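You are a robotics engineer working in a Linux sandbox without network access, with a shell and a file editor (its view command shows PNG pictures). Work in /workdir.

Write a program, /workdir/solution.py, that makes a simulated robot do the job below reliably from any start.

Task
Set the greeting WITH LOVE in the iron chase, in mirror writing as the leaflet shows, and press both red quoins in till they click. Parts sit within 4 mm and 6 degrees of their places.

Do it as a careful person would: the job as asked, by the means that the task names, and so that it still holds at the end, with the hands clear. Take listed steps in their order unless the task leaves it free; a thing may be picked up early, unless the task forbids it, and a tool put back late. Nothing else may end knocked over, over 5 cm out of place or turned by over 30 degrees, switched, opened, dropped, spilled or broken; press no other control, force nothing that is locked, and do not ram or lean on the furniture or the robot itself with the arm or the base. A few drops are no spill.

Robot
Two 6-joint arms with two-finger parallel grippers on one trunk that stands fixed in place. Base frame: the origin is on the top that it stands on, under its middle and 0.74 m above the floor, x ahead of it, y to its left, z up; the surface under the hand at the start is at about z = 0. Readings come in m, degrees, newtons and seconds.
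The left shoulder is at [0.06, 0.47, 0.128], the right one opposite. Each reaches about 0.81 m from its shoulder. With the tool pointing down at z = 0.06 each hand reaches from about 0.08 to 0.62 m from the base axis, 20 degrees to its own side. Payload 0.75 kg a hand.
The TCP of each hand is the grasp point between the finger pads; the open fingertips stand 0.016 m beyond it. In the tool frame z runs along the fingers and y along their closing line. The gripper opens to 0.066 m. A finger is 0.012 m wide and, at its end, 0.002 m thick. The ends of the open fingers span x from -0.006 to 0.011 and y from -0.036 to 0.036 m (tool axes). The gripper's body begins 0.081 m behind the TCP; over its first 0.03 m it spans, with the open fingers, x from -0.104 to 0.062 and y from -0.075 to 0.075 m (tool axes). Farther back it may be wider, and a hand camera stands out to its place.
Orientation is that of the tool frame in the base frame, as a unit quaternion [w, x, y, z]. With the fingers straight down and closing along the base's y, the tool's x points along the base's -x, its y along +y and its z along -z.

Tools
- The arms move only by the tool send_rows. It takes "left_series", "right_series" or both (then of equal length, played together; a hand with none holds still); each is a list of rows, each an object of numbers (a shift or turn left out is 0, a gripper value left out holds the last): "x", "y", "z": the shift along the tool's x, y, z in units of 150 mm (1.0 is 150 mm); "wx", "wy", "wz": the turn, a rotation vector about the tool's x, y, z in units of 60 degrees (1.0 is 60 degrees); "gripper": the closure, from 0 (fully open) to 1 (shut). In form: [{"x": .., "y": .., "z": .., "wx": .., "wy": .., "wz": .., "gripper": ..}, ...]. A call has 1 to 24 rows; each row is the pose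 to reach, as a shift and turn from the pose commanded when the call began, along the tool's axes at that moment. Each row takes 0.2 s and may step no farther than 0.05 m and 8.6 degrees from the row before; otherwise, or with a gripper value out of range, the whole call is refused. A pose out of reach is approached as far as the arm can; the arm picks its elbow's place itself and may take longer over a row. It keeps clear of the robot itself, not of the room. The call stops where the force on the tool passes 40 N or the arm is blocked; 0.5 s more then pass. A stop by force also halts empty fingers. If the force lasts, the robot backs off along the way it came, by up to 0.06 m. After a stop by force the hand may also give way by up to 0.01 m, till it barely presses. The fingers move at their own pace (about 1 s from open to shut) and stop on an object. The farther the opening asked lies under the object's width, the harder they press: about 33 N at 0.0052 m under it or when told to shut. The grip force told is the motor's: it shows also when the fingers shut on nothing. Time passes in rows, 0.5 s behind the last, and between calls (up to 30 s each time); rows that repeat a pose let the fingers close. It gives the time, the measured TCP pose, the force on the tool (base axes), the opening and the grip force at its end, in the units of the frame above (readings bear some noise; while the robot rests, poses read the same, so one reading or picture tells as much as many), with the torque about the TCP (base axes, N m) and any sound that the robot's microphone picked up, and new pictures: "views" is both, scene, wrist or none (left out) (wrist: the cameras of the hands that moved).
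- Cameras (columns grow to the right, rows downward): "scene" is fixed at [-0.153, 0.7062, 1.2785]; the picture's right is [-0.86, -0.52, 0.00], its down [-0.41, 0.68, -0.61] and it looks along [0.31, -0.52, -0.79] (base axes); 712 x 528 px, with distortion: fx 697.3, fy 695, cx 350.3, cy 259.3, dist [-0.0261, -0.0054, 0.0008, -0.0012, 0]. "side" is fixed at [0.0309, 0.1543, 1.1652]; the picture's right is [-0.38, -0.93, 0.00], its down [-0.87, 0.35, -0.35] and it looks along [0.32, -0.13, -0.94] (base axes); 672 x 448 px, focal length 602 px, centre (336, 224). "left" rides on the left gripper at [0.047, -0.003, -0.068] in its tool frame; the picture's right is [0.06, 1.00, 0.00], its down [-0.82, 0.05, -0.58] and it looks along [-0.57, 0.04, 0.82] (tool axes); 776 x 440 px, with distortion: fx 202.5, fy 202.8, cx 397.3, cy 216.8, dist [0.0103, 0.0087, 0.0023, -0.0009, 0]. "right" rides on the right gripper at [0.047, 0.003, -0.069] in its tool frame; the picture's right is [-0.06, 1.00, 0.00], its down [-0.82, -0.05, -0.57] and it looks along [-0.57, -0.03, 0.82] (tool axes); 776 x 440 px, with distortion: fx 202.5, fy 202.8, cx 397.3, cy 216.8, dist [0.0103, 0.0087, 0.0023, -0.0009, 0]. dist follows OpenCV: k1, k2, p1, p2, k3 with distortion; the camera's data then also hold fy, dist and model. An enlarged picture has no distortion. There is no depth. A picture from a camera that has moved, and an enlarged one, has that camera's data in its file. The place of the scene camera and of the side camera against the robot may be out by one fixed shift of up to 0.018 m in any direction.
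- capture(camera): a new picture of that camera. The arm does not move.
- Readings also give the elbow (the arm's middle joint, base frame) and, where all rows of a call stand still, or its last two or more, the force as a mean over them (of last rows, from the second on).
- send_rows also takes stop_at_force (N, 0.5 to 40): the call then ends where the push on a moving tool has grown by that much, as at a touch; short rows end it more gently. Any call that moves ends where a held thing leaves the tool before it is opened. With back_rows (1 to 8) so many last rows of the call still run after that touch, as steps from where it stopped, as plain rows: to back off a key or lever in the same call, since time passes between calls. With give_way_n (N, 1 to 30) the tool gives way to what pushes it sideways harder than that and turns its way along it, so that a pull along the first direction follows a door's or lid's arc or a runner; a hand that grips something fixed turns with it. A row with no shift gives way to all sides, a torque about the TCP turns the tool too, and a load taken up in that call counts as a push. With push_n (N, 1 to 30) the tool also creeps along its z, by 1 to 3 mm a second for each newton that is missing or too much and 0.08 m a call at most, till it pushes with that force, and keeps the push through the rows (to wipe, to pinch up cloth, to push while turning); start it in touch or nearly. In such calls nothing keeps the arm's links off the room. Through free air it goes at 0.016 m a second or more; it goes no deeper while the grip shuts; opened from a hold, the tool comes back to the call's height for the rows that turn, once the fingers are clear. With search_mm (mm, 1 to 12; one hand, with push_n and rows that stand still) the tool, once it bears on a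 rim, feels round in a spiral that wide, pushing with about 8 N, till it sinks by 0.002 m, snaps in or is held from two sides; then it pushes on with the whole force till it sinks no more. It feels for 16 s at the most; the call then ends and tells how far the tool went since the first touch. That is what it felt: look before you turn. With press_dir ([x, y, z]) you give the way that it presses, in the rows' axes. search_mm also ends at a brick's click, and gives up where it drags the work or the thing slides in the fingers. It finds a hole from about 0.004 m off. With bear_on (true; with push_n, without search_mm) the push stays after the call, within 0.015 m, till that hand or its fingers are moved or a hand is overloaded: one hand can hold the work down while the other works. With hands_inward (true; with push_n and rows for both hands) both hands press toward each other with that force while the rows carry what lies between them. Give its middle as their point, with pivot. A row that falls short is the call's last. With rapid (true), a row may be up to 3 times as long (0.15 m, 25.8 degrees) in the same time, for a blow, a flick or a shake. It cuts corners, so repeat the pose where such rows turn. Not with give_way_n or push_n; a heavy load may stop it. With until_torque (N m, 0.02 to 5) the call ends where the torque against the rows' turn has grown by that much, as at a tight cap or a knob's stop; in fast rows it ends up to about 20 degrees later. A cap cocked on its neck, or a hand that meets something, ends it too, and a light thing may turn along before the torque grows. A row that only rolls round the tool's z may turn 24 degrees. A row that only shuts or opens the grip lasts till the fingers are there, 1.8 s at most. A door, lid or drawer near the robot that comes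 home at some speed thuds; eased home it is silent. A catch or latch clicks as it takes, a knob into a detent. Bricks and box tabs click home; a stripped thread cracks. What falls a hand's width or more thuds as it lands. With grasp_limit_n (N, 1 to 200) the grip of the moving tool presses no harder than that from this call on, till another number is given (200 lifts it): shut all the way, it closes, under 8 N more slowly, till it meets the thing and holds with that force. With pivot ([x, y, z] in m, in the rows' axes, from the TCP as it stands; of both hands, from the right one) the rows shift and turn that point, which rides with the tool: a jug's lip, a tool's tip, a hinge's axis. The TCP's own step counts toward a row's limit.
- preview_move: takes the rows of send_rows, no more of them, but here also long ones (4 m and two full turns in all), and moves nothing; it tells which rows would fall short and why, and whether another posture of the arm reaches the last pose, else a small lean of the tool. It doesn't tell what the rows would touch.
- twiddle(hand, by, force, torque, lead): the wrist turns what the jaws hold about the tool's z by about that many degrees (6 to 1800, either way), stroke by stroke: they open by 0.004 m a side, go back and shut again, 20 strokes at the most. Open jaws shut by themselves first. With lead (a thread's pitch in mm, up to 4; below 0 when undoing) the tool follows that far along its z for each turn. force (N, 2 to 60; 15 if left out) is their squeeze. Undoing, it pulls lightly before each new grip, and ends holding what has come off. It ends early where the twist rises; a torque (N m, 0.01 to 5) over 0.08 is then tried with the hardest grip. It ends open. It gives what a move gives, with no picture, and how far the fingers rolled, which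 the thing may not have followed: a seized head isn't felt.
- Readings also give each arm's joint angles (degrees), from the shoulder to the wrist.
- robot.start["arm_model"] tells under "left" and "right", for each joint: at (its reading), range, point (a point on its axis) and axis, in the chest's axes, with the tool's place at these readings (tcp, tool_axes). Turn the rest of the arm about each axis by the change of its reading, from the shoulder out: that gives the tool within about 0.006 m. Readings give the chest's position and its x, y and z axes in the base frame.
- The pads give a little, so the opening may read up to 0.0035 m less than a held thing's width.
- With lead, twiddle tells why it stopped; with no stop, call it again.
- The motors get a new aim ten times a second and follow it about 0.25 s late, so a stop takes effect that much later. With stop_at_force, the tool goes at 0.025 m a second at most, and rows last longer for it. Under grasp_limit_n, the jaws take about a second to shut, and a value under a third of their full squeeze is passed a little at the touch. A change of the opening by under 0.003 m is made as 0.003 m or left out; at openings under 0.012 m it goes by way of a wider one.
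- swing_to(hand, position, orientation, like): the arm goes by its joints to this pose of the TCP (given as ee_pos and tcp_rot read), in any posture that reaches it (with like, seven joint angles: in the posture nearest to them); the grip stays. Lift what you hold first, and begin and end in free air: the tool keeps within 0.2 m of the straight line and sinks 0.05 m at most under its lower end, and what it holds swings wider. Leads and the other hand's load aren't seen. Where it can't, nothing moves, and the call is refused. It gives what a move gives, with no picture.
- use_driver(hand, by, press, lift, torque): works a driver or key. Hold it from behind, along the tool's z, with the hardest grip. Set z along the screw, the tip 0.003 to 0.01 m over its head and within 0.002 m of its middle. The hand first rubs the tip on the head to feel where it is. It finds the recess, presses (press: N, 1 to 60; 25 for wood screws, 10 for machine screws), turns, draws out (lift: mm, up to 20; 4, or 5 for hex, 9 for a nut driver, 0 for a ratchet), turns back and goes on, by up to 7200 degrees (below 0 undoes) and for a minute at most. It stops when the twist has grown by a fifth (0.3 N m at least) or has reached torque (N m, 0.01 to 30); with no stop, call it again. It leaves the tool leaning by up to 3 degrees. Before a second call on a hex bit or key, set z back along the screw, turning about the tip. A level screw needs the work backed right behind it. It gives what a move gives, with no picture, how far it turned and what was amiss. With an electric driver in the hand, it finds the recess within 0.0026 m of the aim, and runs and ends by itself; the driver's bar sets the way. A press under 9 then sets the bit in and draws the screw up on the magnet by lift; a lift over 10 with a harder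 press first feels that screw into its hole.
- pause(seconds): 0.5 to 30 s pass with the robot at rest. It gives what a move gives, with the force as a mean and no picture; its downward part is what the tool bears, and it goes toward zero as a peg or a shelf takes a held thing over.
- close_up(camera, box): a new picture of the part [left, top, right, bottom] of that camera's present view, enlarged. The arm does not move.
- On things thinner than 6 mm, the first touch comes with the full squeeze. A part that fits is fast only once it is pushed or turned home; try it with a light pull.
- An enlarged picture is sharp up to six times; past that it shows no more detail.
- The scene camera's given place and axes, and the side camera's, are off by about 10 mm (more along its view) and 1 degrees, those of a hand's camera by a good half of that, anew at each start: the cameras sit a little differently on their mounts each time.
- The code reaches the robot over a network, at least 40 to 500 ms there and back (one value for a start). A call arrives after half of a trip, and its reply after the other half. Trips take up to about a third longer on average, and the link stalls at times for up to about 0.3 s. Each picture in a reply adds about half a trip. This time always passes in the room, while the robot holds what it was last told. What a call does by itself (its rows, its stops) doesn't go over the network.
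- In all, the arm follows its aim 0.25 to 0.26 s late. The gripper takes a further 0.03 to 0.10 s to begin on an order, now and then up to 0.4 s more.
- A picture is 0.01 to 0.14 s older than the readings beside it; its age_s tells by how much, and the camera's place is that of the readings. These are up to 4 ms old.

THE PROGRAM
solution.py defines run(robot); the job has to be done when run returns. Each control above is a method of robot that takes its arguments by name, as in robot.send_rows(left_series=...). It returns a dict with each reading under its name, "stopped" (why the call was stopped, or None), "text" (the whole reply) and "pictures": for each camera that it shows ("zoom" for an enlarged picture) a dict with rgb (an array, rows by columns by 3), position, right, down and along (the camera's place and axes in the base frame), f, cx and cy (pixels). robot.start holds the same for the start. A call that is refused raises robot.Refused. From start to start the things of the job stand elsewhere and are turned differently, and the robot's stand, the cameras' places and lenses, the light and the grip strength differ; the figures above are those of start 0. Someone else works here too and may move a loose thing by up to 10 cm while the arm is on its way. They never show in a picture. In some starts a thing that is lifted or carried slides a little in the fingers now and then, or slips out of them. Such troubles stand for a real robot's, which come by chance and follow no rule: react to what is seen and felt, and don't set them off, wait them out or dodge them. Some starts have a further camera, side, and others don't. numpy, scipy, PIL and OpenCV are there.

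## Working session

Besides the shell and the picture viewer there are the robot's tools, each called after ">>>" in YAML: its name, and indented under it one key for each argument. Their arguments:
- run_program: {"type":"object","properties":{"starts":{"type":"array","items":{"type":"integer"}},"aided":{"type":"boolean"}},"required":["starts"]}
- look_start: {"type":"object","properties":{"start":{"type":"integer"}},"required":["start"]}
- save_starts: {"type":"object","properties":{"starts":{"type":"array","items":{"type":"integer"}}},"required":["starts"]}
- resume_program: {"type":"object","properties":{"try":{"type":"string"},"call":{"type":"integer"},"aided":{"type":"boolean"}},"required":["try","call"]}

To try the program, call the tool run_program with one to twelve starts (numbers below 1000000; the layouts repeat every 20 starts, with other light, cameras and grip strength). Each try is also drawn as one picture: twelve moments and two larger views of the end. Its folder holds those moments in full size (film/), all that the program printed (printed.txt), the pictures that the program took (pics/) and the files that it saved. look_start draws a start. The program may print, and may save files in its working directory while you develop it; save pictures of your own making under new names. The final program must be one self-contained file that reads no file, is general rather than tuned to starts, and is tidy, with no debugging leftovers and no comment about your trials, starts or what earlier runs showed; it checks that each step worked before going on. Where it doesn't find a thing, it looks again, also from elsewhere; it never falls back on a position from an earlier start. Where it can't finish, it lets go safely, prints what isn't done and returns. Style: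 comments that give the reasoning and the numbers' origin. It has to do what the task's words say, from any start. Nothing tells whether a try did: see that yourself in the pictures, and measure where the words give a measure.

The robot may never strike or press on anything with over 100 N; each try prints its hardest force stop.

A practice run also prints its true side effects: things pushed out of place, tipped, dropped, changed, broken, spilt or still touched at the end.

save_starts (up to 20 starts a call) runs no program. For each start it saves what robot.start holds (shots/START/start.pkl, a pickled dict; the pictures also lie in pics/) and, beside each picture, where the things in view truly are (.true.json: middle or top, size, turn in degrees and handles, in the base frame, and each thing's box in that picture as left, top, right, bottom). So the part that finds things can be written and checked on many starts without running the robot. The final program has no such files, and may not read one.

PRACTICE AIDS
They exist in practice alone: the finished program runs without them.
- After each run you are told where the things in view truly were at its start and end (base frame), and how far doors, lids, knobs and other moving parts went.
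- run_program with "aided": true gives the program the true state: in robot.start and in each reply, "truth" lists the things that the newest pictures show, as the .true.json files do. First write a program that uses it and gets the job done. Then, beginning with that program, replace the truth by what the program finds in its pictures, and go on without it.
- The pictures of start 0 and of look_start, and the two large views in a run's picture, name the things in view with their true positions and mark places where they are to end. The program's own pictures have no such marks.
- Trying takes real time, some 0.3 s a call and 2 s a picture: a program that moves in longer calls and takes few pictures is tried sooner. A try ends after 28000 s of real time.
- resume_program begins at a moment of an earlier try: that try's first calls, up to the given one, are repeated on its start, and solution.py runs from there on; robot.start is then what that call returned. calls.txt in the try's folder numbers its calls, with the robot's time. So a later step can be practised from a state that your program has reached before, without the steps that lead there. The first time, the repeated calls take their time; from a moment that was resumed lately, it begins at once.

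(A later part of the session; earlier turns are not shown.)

View /workdir/tmp/a.png

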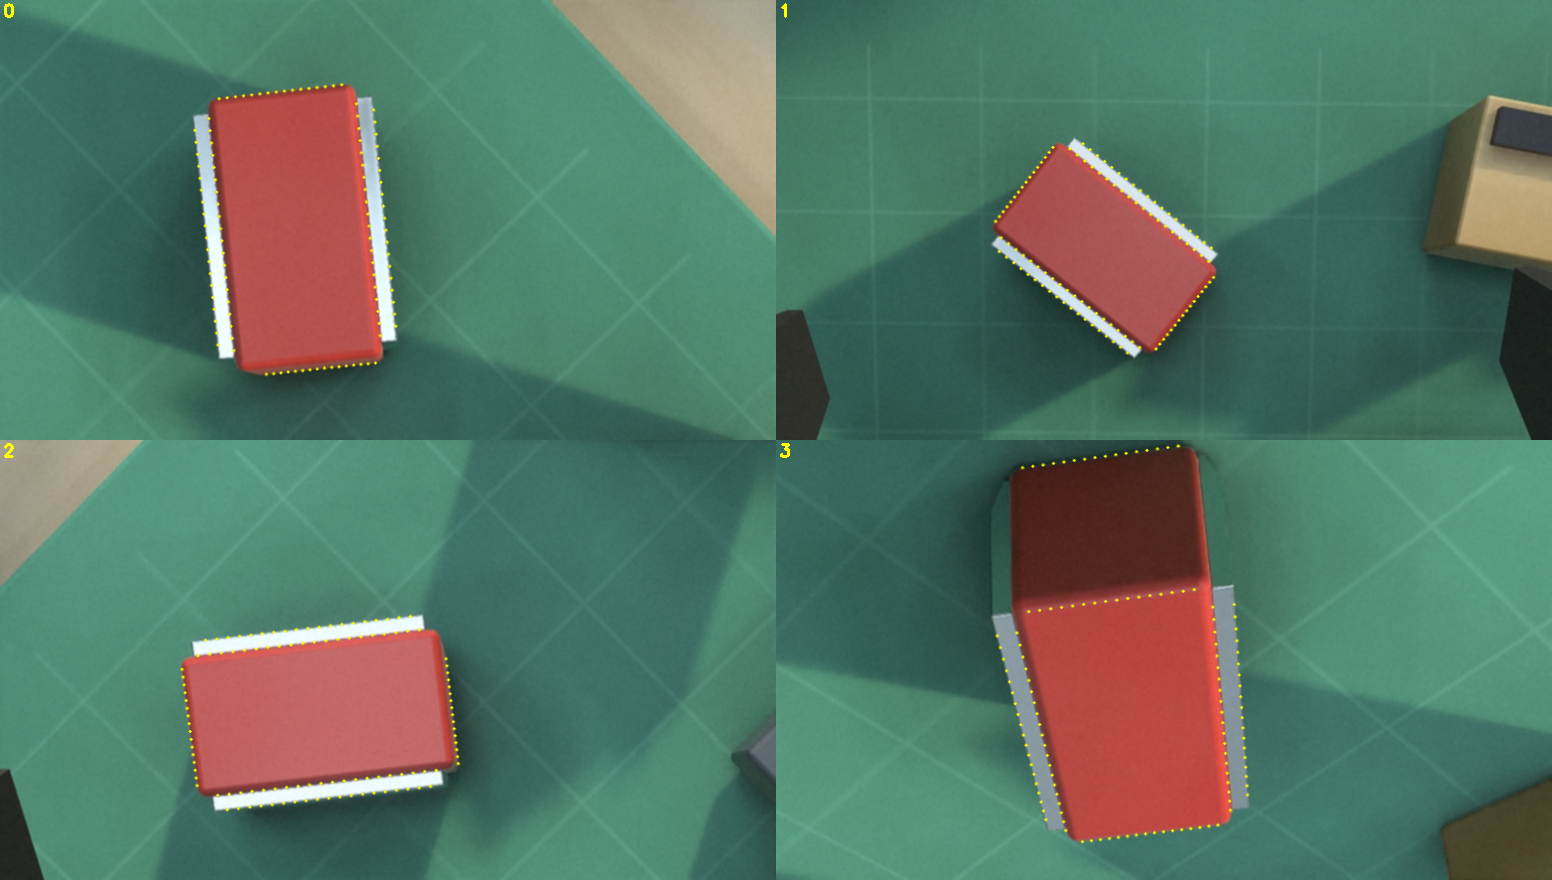

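```bash
cd /workdir; ls; cat build.sh; wc -l src/*; cat src/p1_geo.py src/p2_arm.py
```

```text
__pycache__
build.sh
core.py
exp2.py
exp_base.py
fit1.py
fit2.py
fit3.py
g1.py
g2.py
id1.py
id2.py
lab.py
mont.py
off.py
pics
plot.py
runs
shots
solution.py
src
start0
summ.py
t1.py
t2.py
t3.py
t4.py
t5.py
t6.py
t7.py
tmp
#!/bin/bash
cd /workdir; cat src/p?_*.py > core.py; if [ -n "$1" ]; then cat core.py src/$1.py > solution.py; else cp core.py solution.py; fi; python -m py_compile solution.py
   32 src/dev_data.py
   78 src/p1_geo.py
  244 src/p2_arm.py
   83 src/p3_view.py
  137 src/p4_shapes.py
  272 src/p5_find.py
  846 total
"""Set WITH LOVE in the iron chase and press both quoins home.

The right arm does all the work and its hand camera all the looking. Lengths are in
mm and angles in radians; a pose is a 4 x 4 matrix in the base frame.
"""
import itertools

import cv2
import numpy as np
from scipy.optimize import least_squares
from scipy.spatial.transform import Rotation

DEG = np.pi / 180
X, Y, Z = np.eye(3)
DOWN = np.diag([-1.0, 1.0, -1.0])   # tool axes with the fingers straight down
inv = np.linalg.inv
norm = np.linalg.norm


class Trouble(Exception):
    """A step did not work out; the message says which."""


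# ---------------------------------------------------------------- geometry

def turn(vector):
    return cv2.Rodrigues(np.asarray(vector, float))[0]


def turn_of(rotation):
    return Rotation.from_matrix(rotation).as_rotvec()


def pose(place=(0, 0, 0), rotation=np.eye(3)):
    result = np.eye(4)
    result[:3, :3], result[:3, 3] = rotation, place
    return result


def twist(six):
    """The pose made of a shift and a rotation vector."""
    return pose(six[:3], turn(six[3:]))


def twist_of(frame):
    return np.r_[frame[:3, 3], turn_of(frame[:3, :3])]


def apply(frame, points):
    return np.asarray(points, float) @ frame[:3, :3].T + frame[:3, 3]


def unit(vector):
    return vector / (norm(vector, axis=-1, keepdims=True) + 1e-12)


def squared_up(columns):
    """The rotation nearest to three rounded axes."""
    u, _, v = np.linalg.svd(np.column_stack(columns))
    return u @ v


def wrapped(angle):
    return (angle + np.pi) % (2 * np.pi) - np.pi


def yaw_of(frame):
    return np.arctan2(frame[1, 0], frame[0, 0])


def tilt_of(frame):
    return np.arccos(np.clip(frame[2, 2], -1, 1))


def corners(low, high):
    return np.array(list(itertools.product(*zip(low, high))), float)


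# ---------------------------------------------------------------- the arm

JOINTS = [0, 1, 3, 4, 5, 6]     # of the seven readings, the third is a dummy
# Rows stay well inside the 50 mm and 8.6 degrees allowed, as friction leads come on top.
ROW_SHIFT, ROW_TURN = 32.0, 6.3 * DEG
# First guesses, from slow command ramps: half of each joint's dead band, and its sag for each N m.
DEAD_BAND = np.array([0.32, 0.58, 0.38, 0.16, 0.16, 0.24]) * DEG
SAG = np.array([0, -0.13, -0.13, -0.33, -0.2, 0]) * DEG


class Arm:
    """The right arm: its kinematics, their calibration, and moves that beat friction.

    Three poses differ: the commanded one, the one read from the motors (joints q) and
    the true one. Callers deal in true poses only.
    """

    def __init__(self, robot):
        self.robot = robot
        start = robot.start
        model = start['arm_model']['right']
        chest = np.array(start['chest position']) * 1000
        points = np.array(model['point'])[JOINTS] * 1000 + chest
        tool = pose(np.array(model['tcp']) * 1000 + chest, squared_up(model['tool_axes']))
        self.shoulder = points[1]
        self.upper, self.fore = norm(points[2] - points[1]), norm(points[4] - points[2])
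        self.hand = norm(tool[:3, 3] - points[4])
        # The upper arm is cranked: the elbow stands ahead of the shoulder's reading.
        at = np.array(model['at'])[JOINTS] * DEG
        elbow = (points[2] - points[1]) @ turn(at[0] * Z)
        self.crank = np.arctan2(elbow[0], elbow[2]) - at[1]
        self.limits = np.array(model['range'])[JOINTS] * DEG
        self.told_mount = inv(tool) @ camera_pose(start['pictures']['right'])
        self.errors = np.zeros(21)      # joint offsets, camera mount, give under load, footing
        # Per joint, command minus reading = [1, load, direction] . friction: a Kalman filter.
        self.friction = np.c_[np.zeros(6), SAG, DEAD_BAND]
        self.doubt = np.array([np.diag([0.25, 0.08, 0.12]) ** 2 * DEG ** 2] * 6)
        self.mat_tint = -0.5            # log red over green of the mat in this hand's camera
        self.log = []
        self.take(start)
        self.command, self.in_step = self.chain(self.q)[0], False

    def chain(self, q):
        """Tool pose, joint axes and joint places for the joint angles q."""
        waist = turn(q[0] * Z)
        elbow = self.shoulder + waist @ turn((q[1] + self.crank) * Y)[:, 2] * self.upper
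        fore = waist @ turn((q[1] + q[2]) * Y)
        wrist = elbow + fore[:, 2] * self.fore
        rolled = fore @ turn(q[3] * Z)
        hand = rolled @ turn(q[4] * Y) @ turn(q[5] * Z)
        axes = np.array([Z, waist[:, 1], waist[:, 1], fore[:, 2], rolled[:, 1], hand[:, 2]])
        places = np.array([self.shoulder, self.shoulder, elbow, wrist, wrist, wrist])
        return pose(wrist + hand[:, 2] * self.hand, hand), axes, places

    def joints(self, tool):
        """Joint angles for a tool pose, elbow up and wrist unflipped; None if too far."""
        wrist = tool[:3, 3] - tool[:3, 2] * self.hand - self.shoulder
        span = norm(wrist)
        bend = (span ** 2 - self.upper ** 2 - self.fore ** 2) / (2 * self.upper * self.fore)
        if abs(bend) >= 1:
            return None
        bend = np.arccos(bend)
        upper = (np.arctan2(np.hypot(*wrist[:2]), wrist[2])
                 - np.arctan2(self.fore * np.sin(bend), self.upper + self.fore * np.cos(bend)))
        waist = np.arctan2(wrist[1], wrist[0])
        rest = (turn(waist * Z) @ turn((upper + bend) * Y)).T @ tool[:3, :3]
        return np.array([waist, upper - self.crank, bend + self.crank,
                         np.arctan2(rest[1, 2], rest[0, 2]), np.arccos(np.clip(rest[2, 2], -1, 1)),
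                         np.arctan2(rest[2, 1], -rest[2, 0])])

    def load(self, q):
        """Gravity's torque on each joint in N m, from rough masses of the three links."""
        tool, axes, places = self.chain(q)
        masses = ((1, 0.8, (places[1] + places[2]) / 2), (2, 0.9, (places[2] + places[3]) / 2),
                  (5, 1.0, apply(tool, (-15, 0, -115))))
        torque = np.zeros(6)
        for last, kilos, centre in masses:
            lever = (centre - places[:last + 1]) / 1000
            torque[:last + 1] += kilos * 9.81 * (axes[:last + 1, 1] * lever[:, 0]
                                                 - axes[:last + 1, 0] * lever[:, 1])
        return torque

    def misreading(self, q):
        return self.errors[:6] + self.errors[12:18] * self.load(q)

    def tool(self, q=None):
        q = self.q if q is None else q
        return self.footing() @ self.chain(q + self.misreading(q))[0]

    def footing(self):
        """How the arm's foot stands askew, and above its told height."""
        foot = self.shoulder * (1, 1, 0)
        return pose(foot + self.errors[20] * Z, turn(np.r_[self.errors[18:20], 0])) @ pose(-foot)

    def mount(self):
        return self.told_mount @ twist(self.errors[6:12])

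    def solve(self, tool):
        """The readings at which the tool truly has this pose; None if it is out of range."""
        q = self.joints(inv(self.footing()) @ tool)
        if q is None:
            return None
        q = wrapped(q - self.misreading(q - self.misreading(q)))
        # 3 degrees inside the limits, and short of the stretched elbow and straight wrist.
        inside = (q > self.limits[:, 0] + 3 * DEG) & (q < self.limits[:, 1] - 3 * DEG)
        usable = q[2] > self.crank + 14 * DEG and q[4] > 12 * DEG and abs(q[3]) < 75 * DEG
        return q if inside.all() and usable else None

    def jacobian(self, q, point):
        _, axes, places = self.chain(q)
        return np.r_[np.cross(axes, point - places).T, axes.T]

    def take(self, reply):
        """Note a reply's readings; the position refines the coarser joint angles."""
        self.reply = reply
        q = np.array(reply['right_joint angles'])[JOINTS] * DEG
        place = self.chain(q)[0][:3, 3]
        slope = self.jacobian(q, place)[:3]
        miss = np.array(reply['right_ee_pos']) * 1000 - place
        self.q = q + slope.T @ np.linalg.solve(slope @ slope.T + 100 ** 2 * np.eye(3), miss)
        self.opening = reply['right_gripper_width'] * 1000

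    def lead(self, q, direction=np.zeros(6)):
        """How far the command must lie past q for the joints to get there."""
        return (self.friction * np.c_[np.ones(6), self.load(q), direction]).sum(1)

    def learn(self, q, direction, seen):
        """Update the friction model with the command-minus-reading seen after a free move."""
        features = np.c_[np.ones(6), self.load(q), direction]
        for j in np.flatnonzero(np.abs(direction) == 1):
            self.doubt[j, 0, 0] += (0.025 * DEG) ** 2     # the offset wanders with posture
            spread = self.doubt[j] @ features[j]
            gain = spread / (features[j] @ spread + (0.13 * DEG) ** 2)
            miss = seen[j] - features[j] @ self.friction[j]
            self.friction[j] += gain * np.clip(miss, -0.5 * DEG, 0.5 * DEG)
            self.doubt[j] -= np.outer(gain, spread)

    def resync(self):
        """Rows are relative to the command, so pin it down once with an absolute move."""
        goal = self.chain(self.q + self.lead(self.q))[0]
        x, y, z, w = Rotation.from_matrix(goal[:3, :3]).as_quat()
        self.take(self.robot.swing_to(hand='right', position=list(goal[:3, 3] / 1000),
                                      orientation=[w, x, y, z],
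                                      like=list(self.reply['right_joint angles'])))
        self.command, self.in_step = goal, True

    def rows(self, commands):
        scale = np.r_[[150] * 3, [60 * DEG] * 3]
        return [dict(zip(('x', 'y', 'z', 'wx', 'wy', 'wz'),
                         (twist_of(inv(self.command) @ command) / scale).tolist()))
                for command in commands]

    def play(self, aims, opening=None, **options):
        """Send joint aims as rows. False if the robot stopped or fell short on the way."""
        commands = [self.chain(aim)[0] for aim in aims]
        while commands:
            # 20 rows keep a call's whole turn under half a circle.
            batch, commands = commands[:20], commands[20:]
            rows = self.rows(batch)
            if opening is not None:
                rows = [dict(row, gripper=float(np.clip(1 - opening / 66, 0, 1))) for row in rows]
            self.take(self.robot.send_rows(right_series=rows, **options))
            self.command = batch[-1]
            if self.reply['stopped'] or 'out of reach' in self.reply['text']:
                self.command, self.in_step = self.chain(self.q + self.lead(self.q))[0], False
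                return False
        return True

    def between(self, start, end, pace):
        """Postures from start to end, a row apart, that keep the TCP on a straight line."""
        first, last = (self.chain(q)[0][:3, 3] for q in (start, end))
        count = int(norm(last - first) / pace) + 1
        while True:
            path = [start]
            for share in np.arange(1, count) / count:
                q = start + share * (end - start)
                exact = self.joints(pose(first + share * (last - first), self.chain(q)[0][:3, :3]))
                usable = exact is not None and np.abs(wrapped(exact - q)).max() < 40 * DEG
                path.append(q + wrapped(exact - q) if usable else q)
            poses = [self.chain(q)[0] for q in path + [end]]
            steps = np.array([twist_of(inv(a) @ b) for a, b in zip(poses, poses[1:])])
            excess = max(norm(steps[:, :3], axis=1).max() / ROW_SHIFT,
                         norm(steps[:, 3:], axis=1).max() / ROW_TURN)
            if excess <= 1:
                return path[1:] + [end]
            if count > 300:
                raise Trouble('no smooth path')
            count = int(count * excess) + 1

    def drive(self, postures, pace=ROW_SHIFT, opening=None, free=True):
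        """Pass through the postures, leading each joint by its dead band.

        At the end the command goes back to the middle of the band, which stops the creep.
        """
        path = [self.q]
        for q in postures:
            path += self.between(path[-1], q, pace)
        aims = []
        for before, q in zip(path, path[1:]):
            direction = np.clip((q - before) / (0.02 * DEG), -1, 1)
            aims.append(q + self.lead(q, direction))
        arrived = self.play(aims + [aims[-1]] * 2 + [q + self.lead(q)], opening)
        self.log.append((path[0], path[-1], direction, aims[-1], self.q, free, arrived))
        if arrived and free and self.in_step:
            self.learn(self.q, direction, aims[-1] - self.q)
        return arrived

    def move(self, *goals, **options):
        postures = [self.solve(goal) for goal in goals]
        if any(q is None for q in postures):
            raise Trouble('a pose is out of reach')
        if not self.drive(postures, **options):
            raise Trouble('the arm was stopped: ' + (self.reply['stopped'] or 'out of reach'))

    def trim(self, goal, point=(0, 0, 16), within=0.35, tries=6):
        """Bring a point of the tool, and the tool's roll, accurately to the goal pose.

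        The two middle wrist joints slip in jumps of 0.4 degrees (1.4 mm at the tips), so
        they stay put unless they are far out, and the other four make up for them.
        """
        for _ in range(tries):
            now = self.tool()
            miss = np.r_[apply(goal, point) - apply(now, point), turn_of(goal[:3, :3] @ now[:3, :3].T)]
            slope = self.jacobian(self.q, apply(now, point))
            change = np.linalg.solve(slope, miss)
            active = np.abs(change) > np.array([0, 0, 0, 0.8, 0.8, 0.2]) * DEG
            if norm(miss[:3]) < within and not active[3:].any():
                break
            weights = np.r_[1, 1, 1, [10] * 3]
            change = np.zeros(6)
            change[active] = np.linalg.lstsq(slope[:, active] * weights[:, None], miss * weights, rcond=None)[0]
            if not self.drive([self.q + change]):
                raise Trouble('the arm was stopped')

    def set_opening(self, opening, rows=3):
        rows = [{'gripper': float(np.clip(1 - opening / 66, 0, 1))}] * rows
        self.take(self.robot.send_rows(right_series=rows))


def camera_pose(picture):
    return pose(np.array(picture['position']) * 1000,
                squared_up([picture['right'], picture['down'], picture['along']]))
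```

```bash
cd /workdir; cat src/p3_view.py src/p4_shapes.py
```

```text
# ---------------------------------------------------------------- pictures

# Cross-sections of one finger in tool axes, from the task's figures and the hand camera's
# pictures: z, then for the inner and the outer face its y from the pad's tip and its range of x.
FINGER = np.array([[16, 0, -2, 8.3, 1.6, -2, 8.3], [0, 1.5, -9, 11.5, 10, -7, 9.5],
                   [-35, 5, -23, 21, 29, -18, 13], [-70, 5, -30, 28, 32, -26, 18]], float)
FINGERTIP = np.array([3.3, 0, 16])      # middle of the line on which the two tips grip
CLEAR_RAY = unit(np.array([-0.08, 0, 1]))   # in tool axes: the camera's view past the fingers


def finger_corners(opening, side):
    return np.array([(x, side * (opening / 2 + y), row[0]) for row in FINGER
                     for y, *span in (row[1:4], row[4:]) for x in span])


class View:
    """An enlarged picture of the hand camera, with the arm's posture at that moment."""

    def __init__(self, arm, picture):
        self.arm, self.q, self.opening = arm, arm.q, arm.opening
        self.f, self.centre = picture['f'], np.array([picture['cx'], picture['cy']])
        self.rgb = cv2.GaussianBlur(picture['rgb'], (0, 0), 0.8)
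        self.height, self.width = self.rgb.shape[:2]

    def camera(self):
        return self.arm.tool(self.q) @ self.arm.mount()

    def warmth(self, logs):
        return logs @ WARM - self.arm.mat_tint

    def pixels(self, points):
        """Where points given in the camera's axes show."""
        return points[..., :2] / np.maximum(points[..., 2:], 1.0) * self.f + self.centre

    def sample(self, image, pixels):
        return cv2.remap(image, pixels.astype(np.float32), None, cv2.INTER_LINEAR,
                         borderMode=cv2.BORDER_REPLICATE)

    def clear(self, covers=()):
        """Mask of what neither the fingers nor the convex covers (base frame) hide."""
        mask = np.zeros((self.height, self.width), np.uint8)
        mask[3:-3, 3:-3] = 1
        to_camera = inv(self.camera())
        solids = [apply(to_camera, cover) for cover in covers]
        solids += [apply(inv(self.arm.mount()), finger_corners(self.opening, side)) for side in (-1, 1)]
        for solid in solids:
            if solid[:, 2].max() > 1:
                hull = cv2.convexHull(np.clip(self.pixels(solid), -2e4, 2e4).astype(np.int32))
                cv2.fillConvexPoly(mask, hull, 0)
                cv2.polylines(mask, [hull], True, 0, int(self.f / 60) + 1)   # half a degree of margin
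        return mask


def photograph(arm, points=None, margin=8):
    """Enlarge the part of the view that holds the points, or the strip beside the fingers."""
    whole = arm.robot.start['pictures']['right']
    size = np.array(whole['rgb'].shape[1::-1])
    low, high = size * (0.245, 0), size * (0.76, 0.515)
    if points is not None:
        seen = apply(inv(arm.tool() @ arm.mount()), points)
        pixels = seen[:, :2] / np.maximum(seen[:, 2:], 1.0) * whole['f'] + (whole['cx'], whole['cy'])
        low, high = np.clip([pixels.min(0) - margin, pixels.max(0) + margin], 0, size)
        # Keep the picture's shape, and no more than the six times that stay sharp.
        half = size / 2 * max(((high - low) / size).max(), 1 / 6)
        middle = np.clip((low + high) / 2, half, size - half)
        low, high = middle - half, middle + half
    reply = arm.robot.close_up(camera='right', box=[int(v) for v in np.r_[low, high]])
    return View(arm, reply['pictures']['zoom'])


def viewpoint(arm, point, distance, spin=0.0, lean=0.0, side=0.0):
    """A tool pose that has the point in clear view; it leans out as far as reach demands."""
    bearing = np.arctan2(*(point - arm.shoulder)[1::-1])
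    seen = arm.mount()[:3, 3] + distance * CLEAR_RAY
    for more in np.arange(0, 50, 5) * DEG:
        axes = turn(bearing * Z) @ turn(-(lean + more) * Y) @ turn(side * X) @ DOWN @ turn(spin * Z)
        tool = pose(point - axes @ seen, axes)
        q = arm.solve(tool)
        if q is not None and q[2] > 45 * DEG:
            return tool
    return None


# ---------------------------------------------------------------- the things

# Sizes are measured from enlarged pictures. A thing's origin is the middle of its underside;
# its x runs along the rows of type, its y towards the top of the letters.
# A cue weighs log red, green and blue so that it falls when an edge is crossed outwards.
DARK, WARM, ORANGE, NO_CUE = np.array([[-1, 0, 0], [1, -1, 0], [1, 0, -1], [0, 0, 0]], float)
# Warmth is log red over green, counted from the mat's. Shadow and colour cast barely change it.
IRON_WARMTH, WOOD_WARMTH, BAR_WARMTH = 0.48, 0.66, 0.83


def rectangle(x0, y0, x1, y1):
    return [(x0, y0), (x1, y0), (x1, y1), (x0, y1)]


def mirrored(right_half):
    return right_half + [(-x, y) for x, y in right_half[::-1] if x]


class Shape:
    """A thing's box and sample points on the edges that a camera can see of it."""

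    def __init__(self, name, size, symmetric=False):
        self.name, self.size, self.symmetric = name, np.array(size, float), symmetric
        self.low, self.high = self.size * (-0.5, -0.5, 0), self.size * (0.5, 0.5, 1)
        self.corners = corners(self.low, self.high)
        self.outline = rectangle(*self.low[:2], *self.high[:2])
        self.middle = self.size * (0, 0, 0.5)
        # One row a sample: point, tangent, outward normal, cue, and the least and most
        # cosine between that normal and the line of sight at which the edge shows.
        self.edges = np.zeros((0, 14))

    def add_edge(self, a, b, z, cue, spacing, least=-1, most=1):
        """A level edge from a to b, with the thing on its left."""
        a, b = np.array([a, b], float)
        along = np.r_[unit(b - a), 0]
        count = max(1, round(norm(b - a) / spacing))
        self.edges = np.r_[self.edges, [np.r_[a + (b - a) * (i + 0.5) / count, z, along, np.cross(along, Z),
                                              cue, least, most] for i in range(count)]]

    def add_side(self, a, b, foot, top, cue, spacing, crease=True):
        """An upright side is bounded by its top seen from behind, by its foot from in front."""
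        self.add_edge(a, b, top, cue, spacing, most=0)
        self.add_edge(a, b, foot, cue, spacing, least=0)
        if crease:
            self.add_edge(a, b, top, NO_CUE, spacing, least=0.12)

    def add_wall(self, outline, foot, top, cue, spacing, hole=False, crease=True):
        outline = np.array(outline, np.float32)
        if (cv2.contourArea(outline, True) < 0) != hole:
            outline = outline[::-1]
        for a, b in zip(outline, np.roll(outline, -1, 0)):
            self.add_side(a, b, foot, top, cue, spacing, crease)


class Block(Shape):
    """A block of type: a wooden body 21 mm high with its sign 2 mm proud."""

    def __init__(self, name, width, sign, hole=None, cue=DARK, warmth=0.53, symmetric=False):
        super().__init__(name, (width, 34, 23), symmetric)
        self.cue, self.warmth = cue, warmth
        self.add_wall(self.outline, 0, 21, NO_CUE, 3)
        ink = np.zeros((240, 240), np.float32)      # the sign, at 4 pixels a millimetre
        for outline, inked in ((sign, 1), (hole, 0)):
            if outline is not None:
                self.add_wall(outline, 21, 23, cue, 1.8, hole=not inked, crease=False)
                cv2.fillPoly(ink, [np.round((np.array(outline) + 30) * 4).astype(np.int32)], inked)
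        self.ink = cv2.GaussianBlur(ink, (0, 0), 3)

    def ink_at(self, points):
        return cv2.remap(self.ink, ((points[..., :2] + 30) * 4).astype(np.float32), None, cv2.INTER_LINEAR)


def make_blocks():
    """The type as seen from above, so in mirror writing: signs are 30 high, strokes 5.7 wide."""
    t = np.linspace(0, 2 * np.pi, 40, endpoint=False)
    circle, six = np.c_[np.cos(t), np.sin(t)], np.arange(6) * 60 * DEG
    hexagon = np.c_[np.cos(six), np.sin(six)]
    heart = 0.8125 * np.c_[16 * np.sin(t) ** 3,
                           13 * np.cos(t) - 5 * np.cos(2 * t) - 2 * np.cos(3 * t) - np.cos(4 * t)]
    half_n = [(13.5, 15), (7.8, 15), (-7.8, -6), (-7.8, 15), (-13.5, 15)]
    blocks = [
        Block('W', 40, mirrored([(3.1, 15), (7.8, -2.3), (11.7, 15), (18, 15), (11.2, -15),
                                 (4.9, -15), (0, 3.1)])),
        Block('I', 16, mirrored([(6, 15), (6, 9.3), (2.85, 9.3), (2.85, -9.3), (6, -9.3), (6, -15)]),
              symmetric=True),
        Block('T', 29, mirrored([(12.5, 15), (12.5, 9.3), (2.85, 9.3), (2.85, -15)])),
        Block('H', 31, mirrored([(7.8, 2.85), (7.8, 15), (13.5, 15), (13.5, -15), (7.8, -15),
                                 (7.8, -2.85)]), symmetric=True),
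        Block('hexagon', 34, 15 * hexagon, 10.7 * hexagon, ORANGE, 0.97, symmetric=True),
        Block('heart', 30, heart + (0, 2.1), cue=WARM, warmth=1.3),
        Block('L', 24, [(4.3, 15), (10, 15), (10, -15), (-10, -15), (-10, -9.3), (4.3, -9.3)]),
        Block('O', 36, circle * (16, 15), circle * (10.3, 9.3), symmetric=True),
        Block('V', 33, mirrored([(0, -6.7), (8.2, 15), (14.5, 15), (3.15, -15)])),
        Block('E', 27, [(-11.5, 15), (11.5, 15), (11.5, -15), (-11.5, -15), (-11.5, -9.3), (5.8, -9.3),
                        (5.8, -2.85), (-7.9, -2.85), (-7.9, 2.85), (5.8, 2.85), (5.8, 9.3), (-11.5, 9.3)]),
        # Spare type, known so that it is told apart and left alone.
        Block('F', 26, [(-11, 15), (11, 15), (11, -15), (5.3, -15), (5.3, -2.85), (-7.5, -2.85),
                        (-7.5, 2.85), (5.3, 2.85), (5.3, 9.3), (-11, 9.3)]),
        Block('K', 28, [(12, 15), (12, -15), (6.3, -15), (6.3, -3.3), (-5.8, -15), (-12, -15), (3.3, 0),
                        (-12, 15), (-5.8, 15), (6.3, 3.3), (6.3, 15)]),
        Block('N', 31, half_n + [(-x, -y) for x, y in half_n], symmetric=True)]
    return {block.name: block for block in blocks}


def make_chase():
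    chase = Shape('chase', (202, 120.8, 16))
    chase.add_wall(chase.outline, 0, RIM, WARM, 5)
    chase.add_wall(mirrored([(END, SIDE), (END, NOTCH), (95.6, NOTCH), (95.6, -NOTCH), (END, -NOTCH),
                             (END, -SIDE)]), FLOOR, RIM, NO_CUE, 4, hole=True)
    for side in (-1, 1):
        chase.add_wall(rectangle(-84.6, side * 16.3, -68.2, side * 42.9), FLOOR, FLOOR, WARM, 2.5, crease=False)
    return chase


def make_bar():
    bar = Shape('bar', (189, 24, 11), symmetric=True)
    bar.add_wall(bar.outline, 0, 11, WARM, 2.5)
    return bar


def make_quoin():
    """A red body 18 mm wide between two mirror-bright plates that end 1 mm below its top."""
    quoin = Shape('quoin', (22, 33, 19), symmetric=True)
    for s in (-1, 1):
        quoin.add_side((8 * s, 16.5 * s), (-8 * s, 16.5 * s), 0, 19, WARM, 1)
        quoin.add_edge((9 * s, -15 * s), (9 * s, 15 * s), 19, WARM, 1.5, most=0)
        quoin.add_edge((9 * s, -15 * s), (9 * s, 15 * s), 18, WARM, 1.5, least=0)
        quoin.add_edge((11 * s, -14 * s), (11 * s, 14 * s), 18, NO_CUE, 1.5)
    return quoin


# In the chase: height of floor and rim, half the room inside, half the notches' width.
FLOOR, RIM, END, SIDE, NOTCH = 6.0, 16.0, 87.5, 47.14, 12.55
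BLOCKS, CHASE, BAR, QUOIN = make_blocks(), make_chase(), make_bar(), make_quoin()
MAT_TOP = 9.0
```

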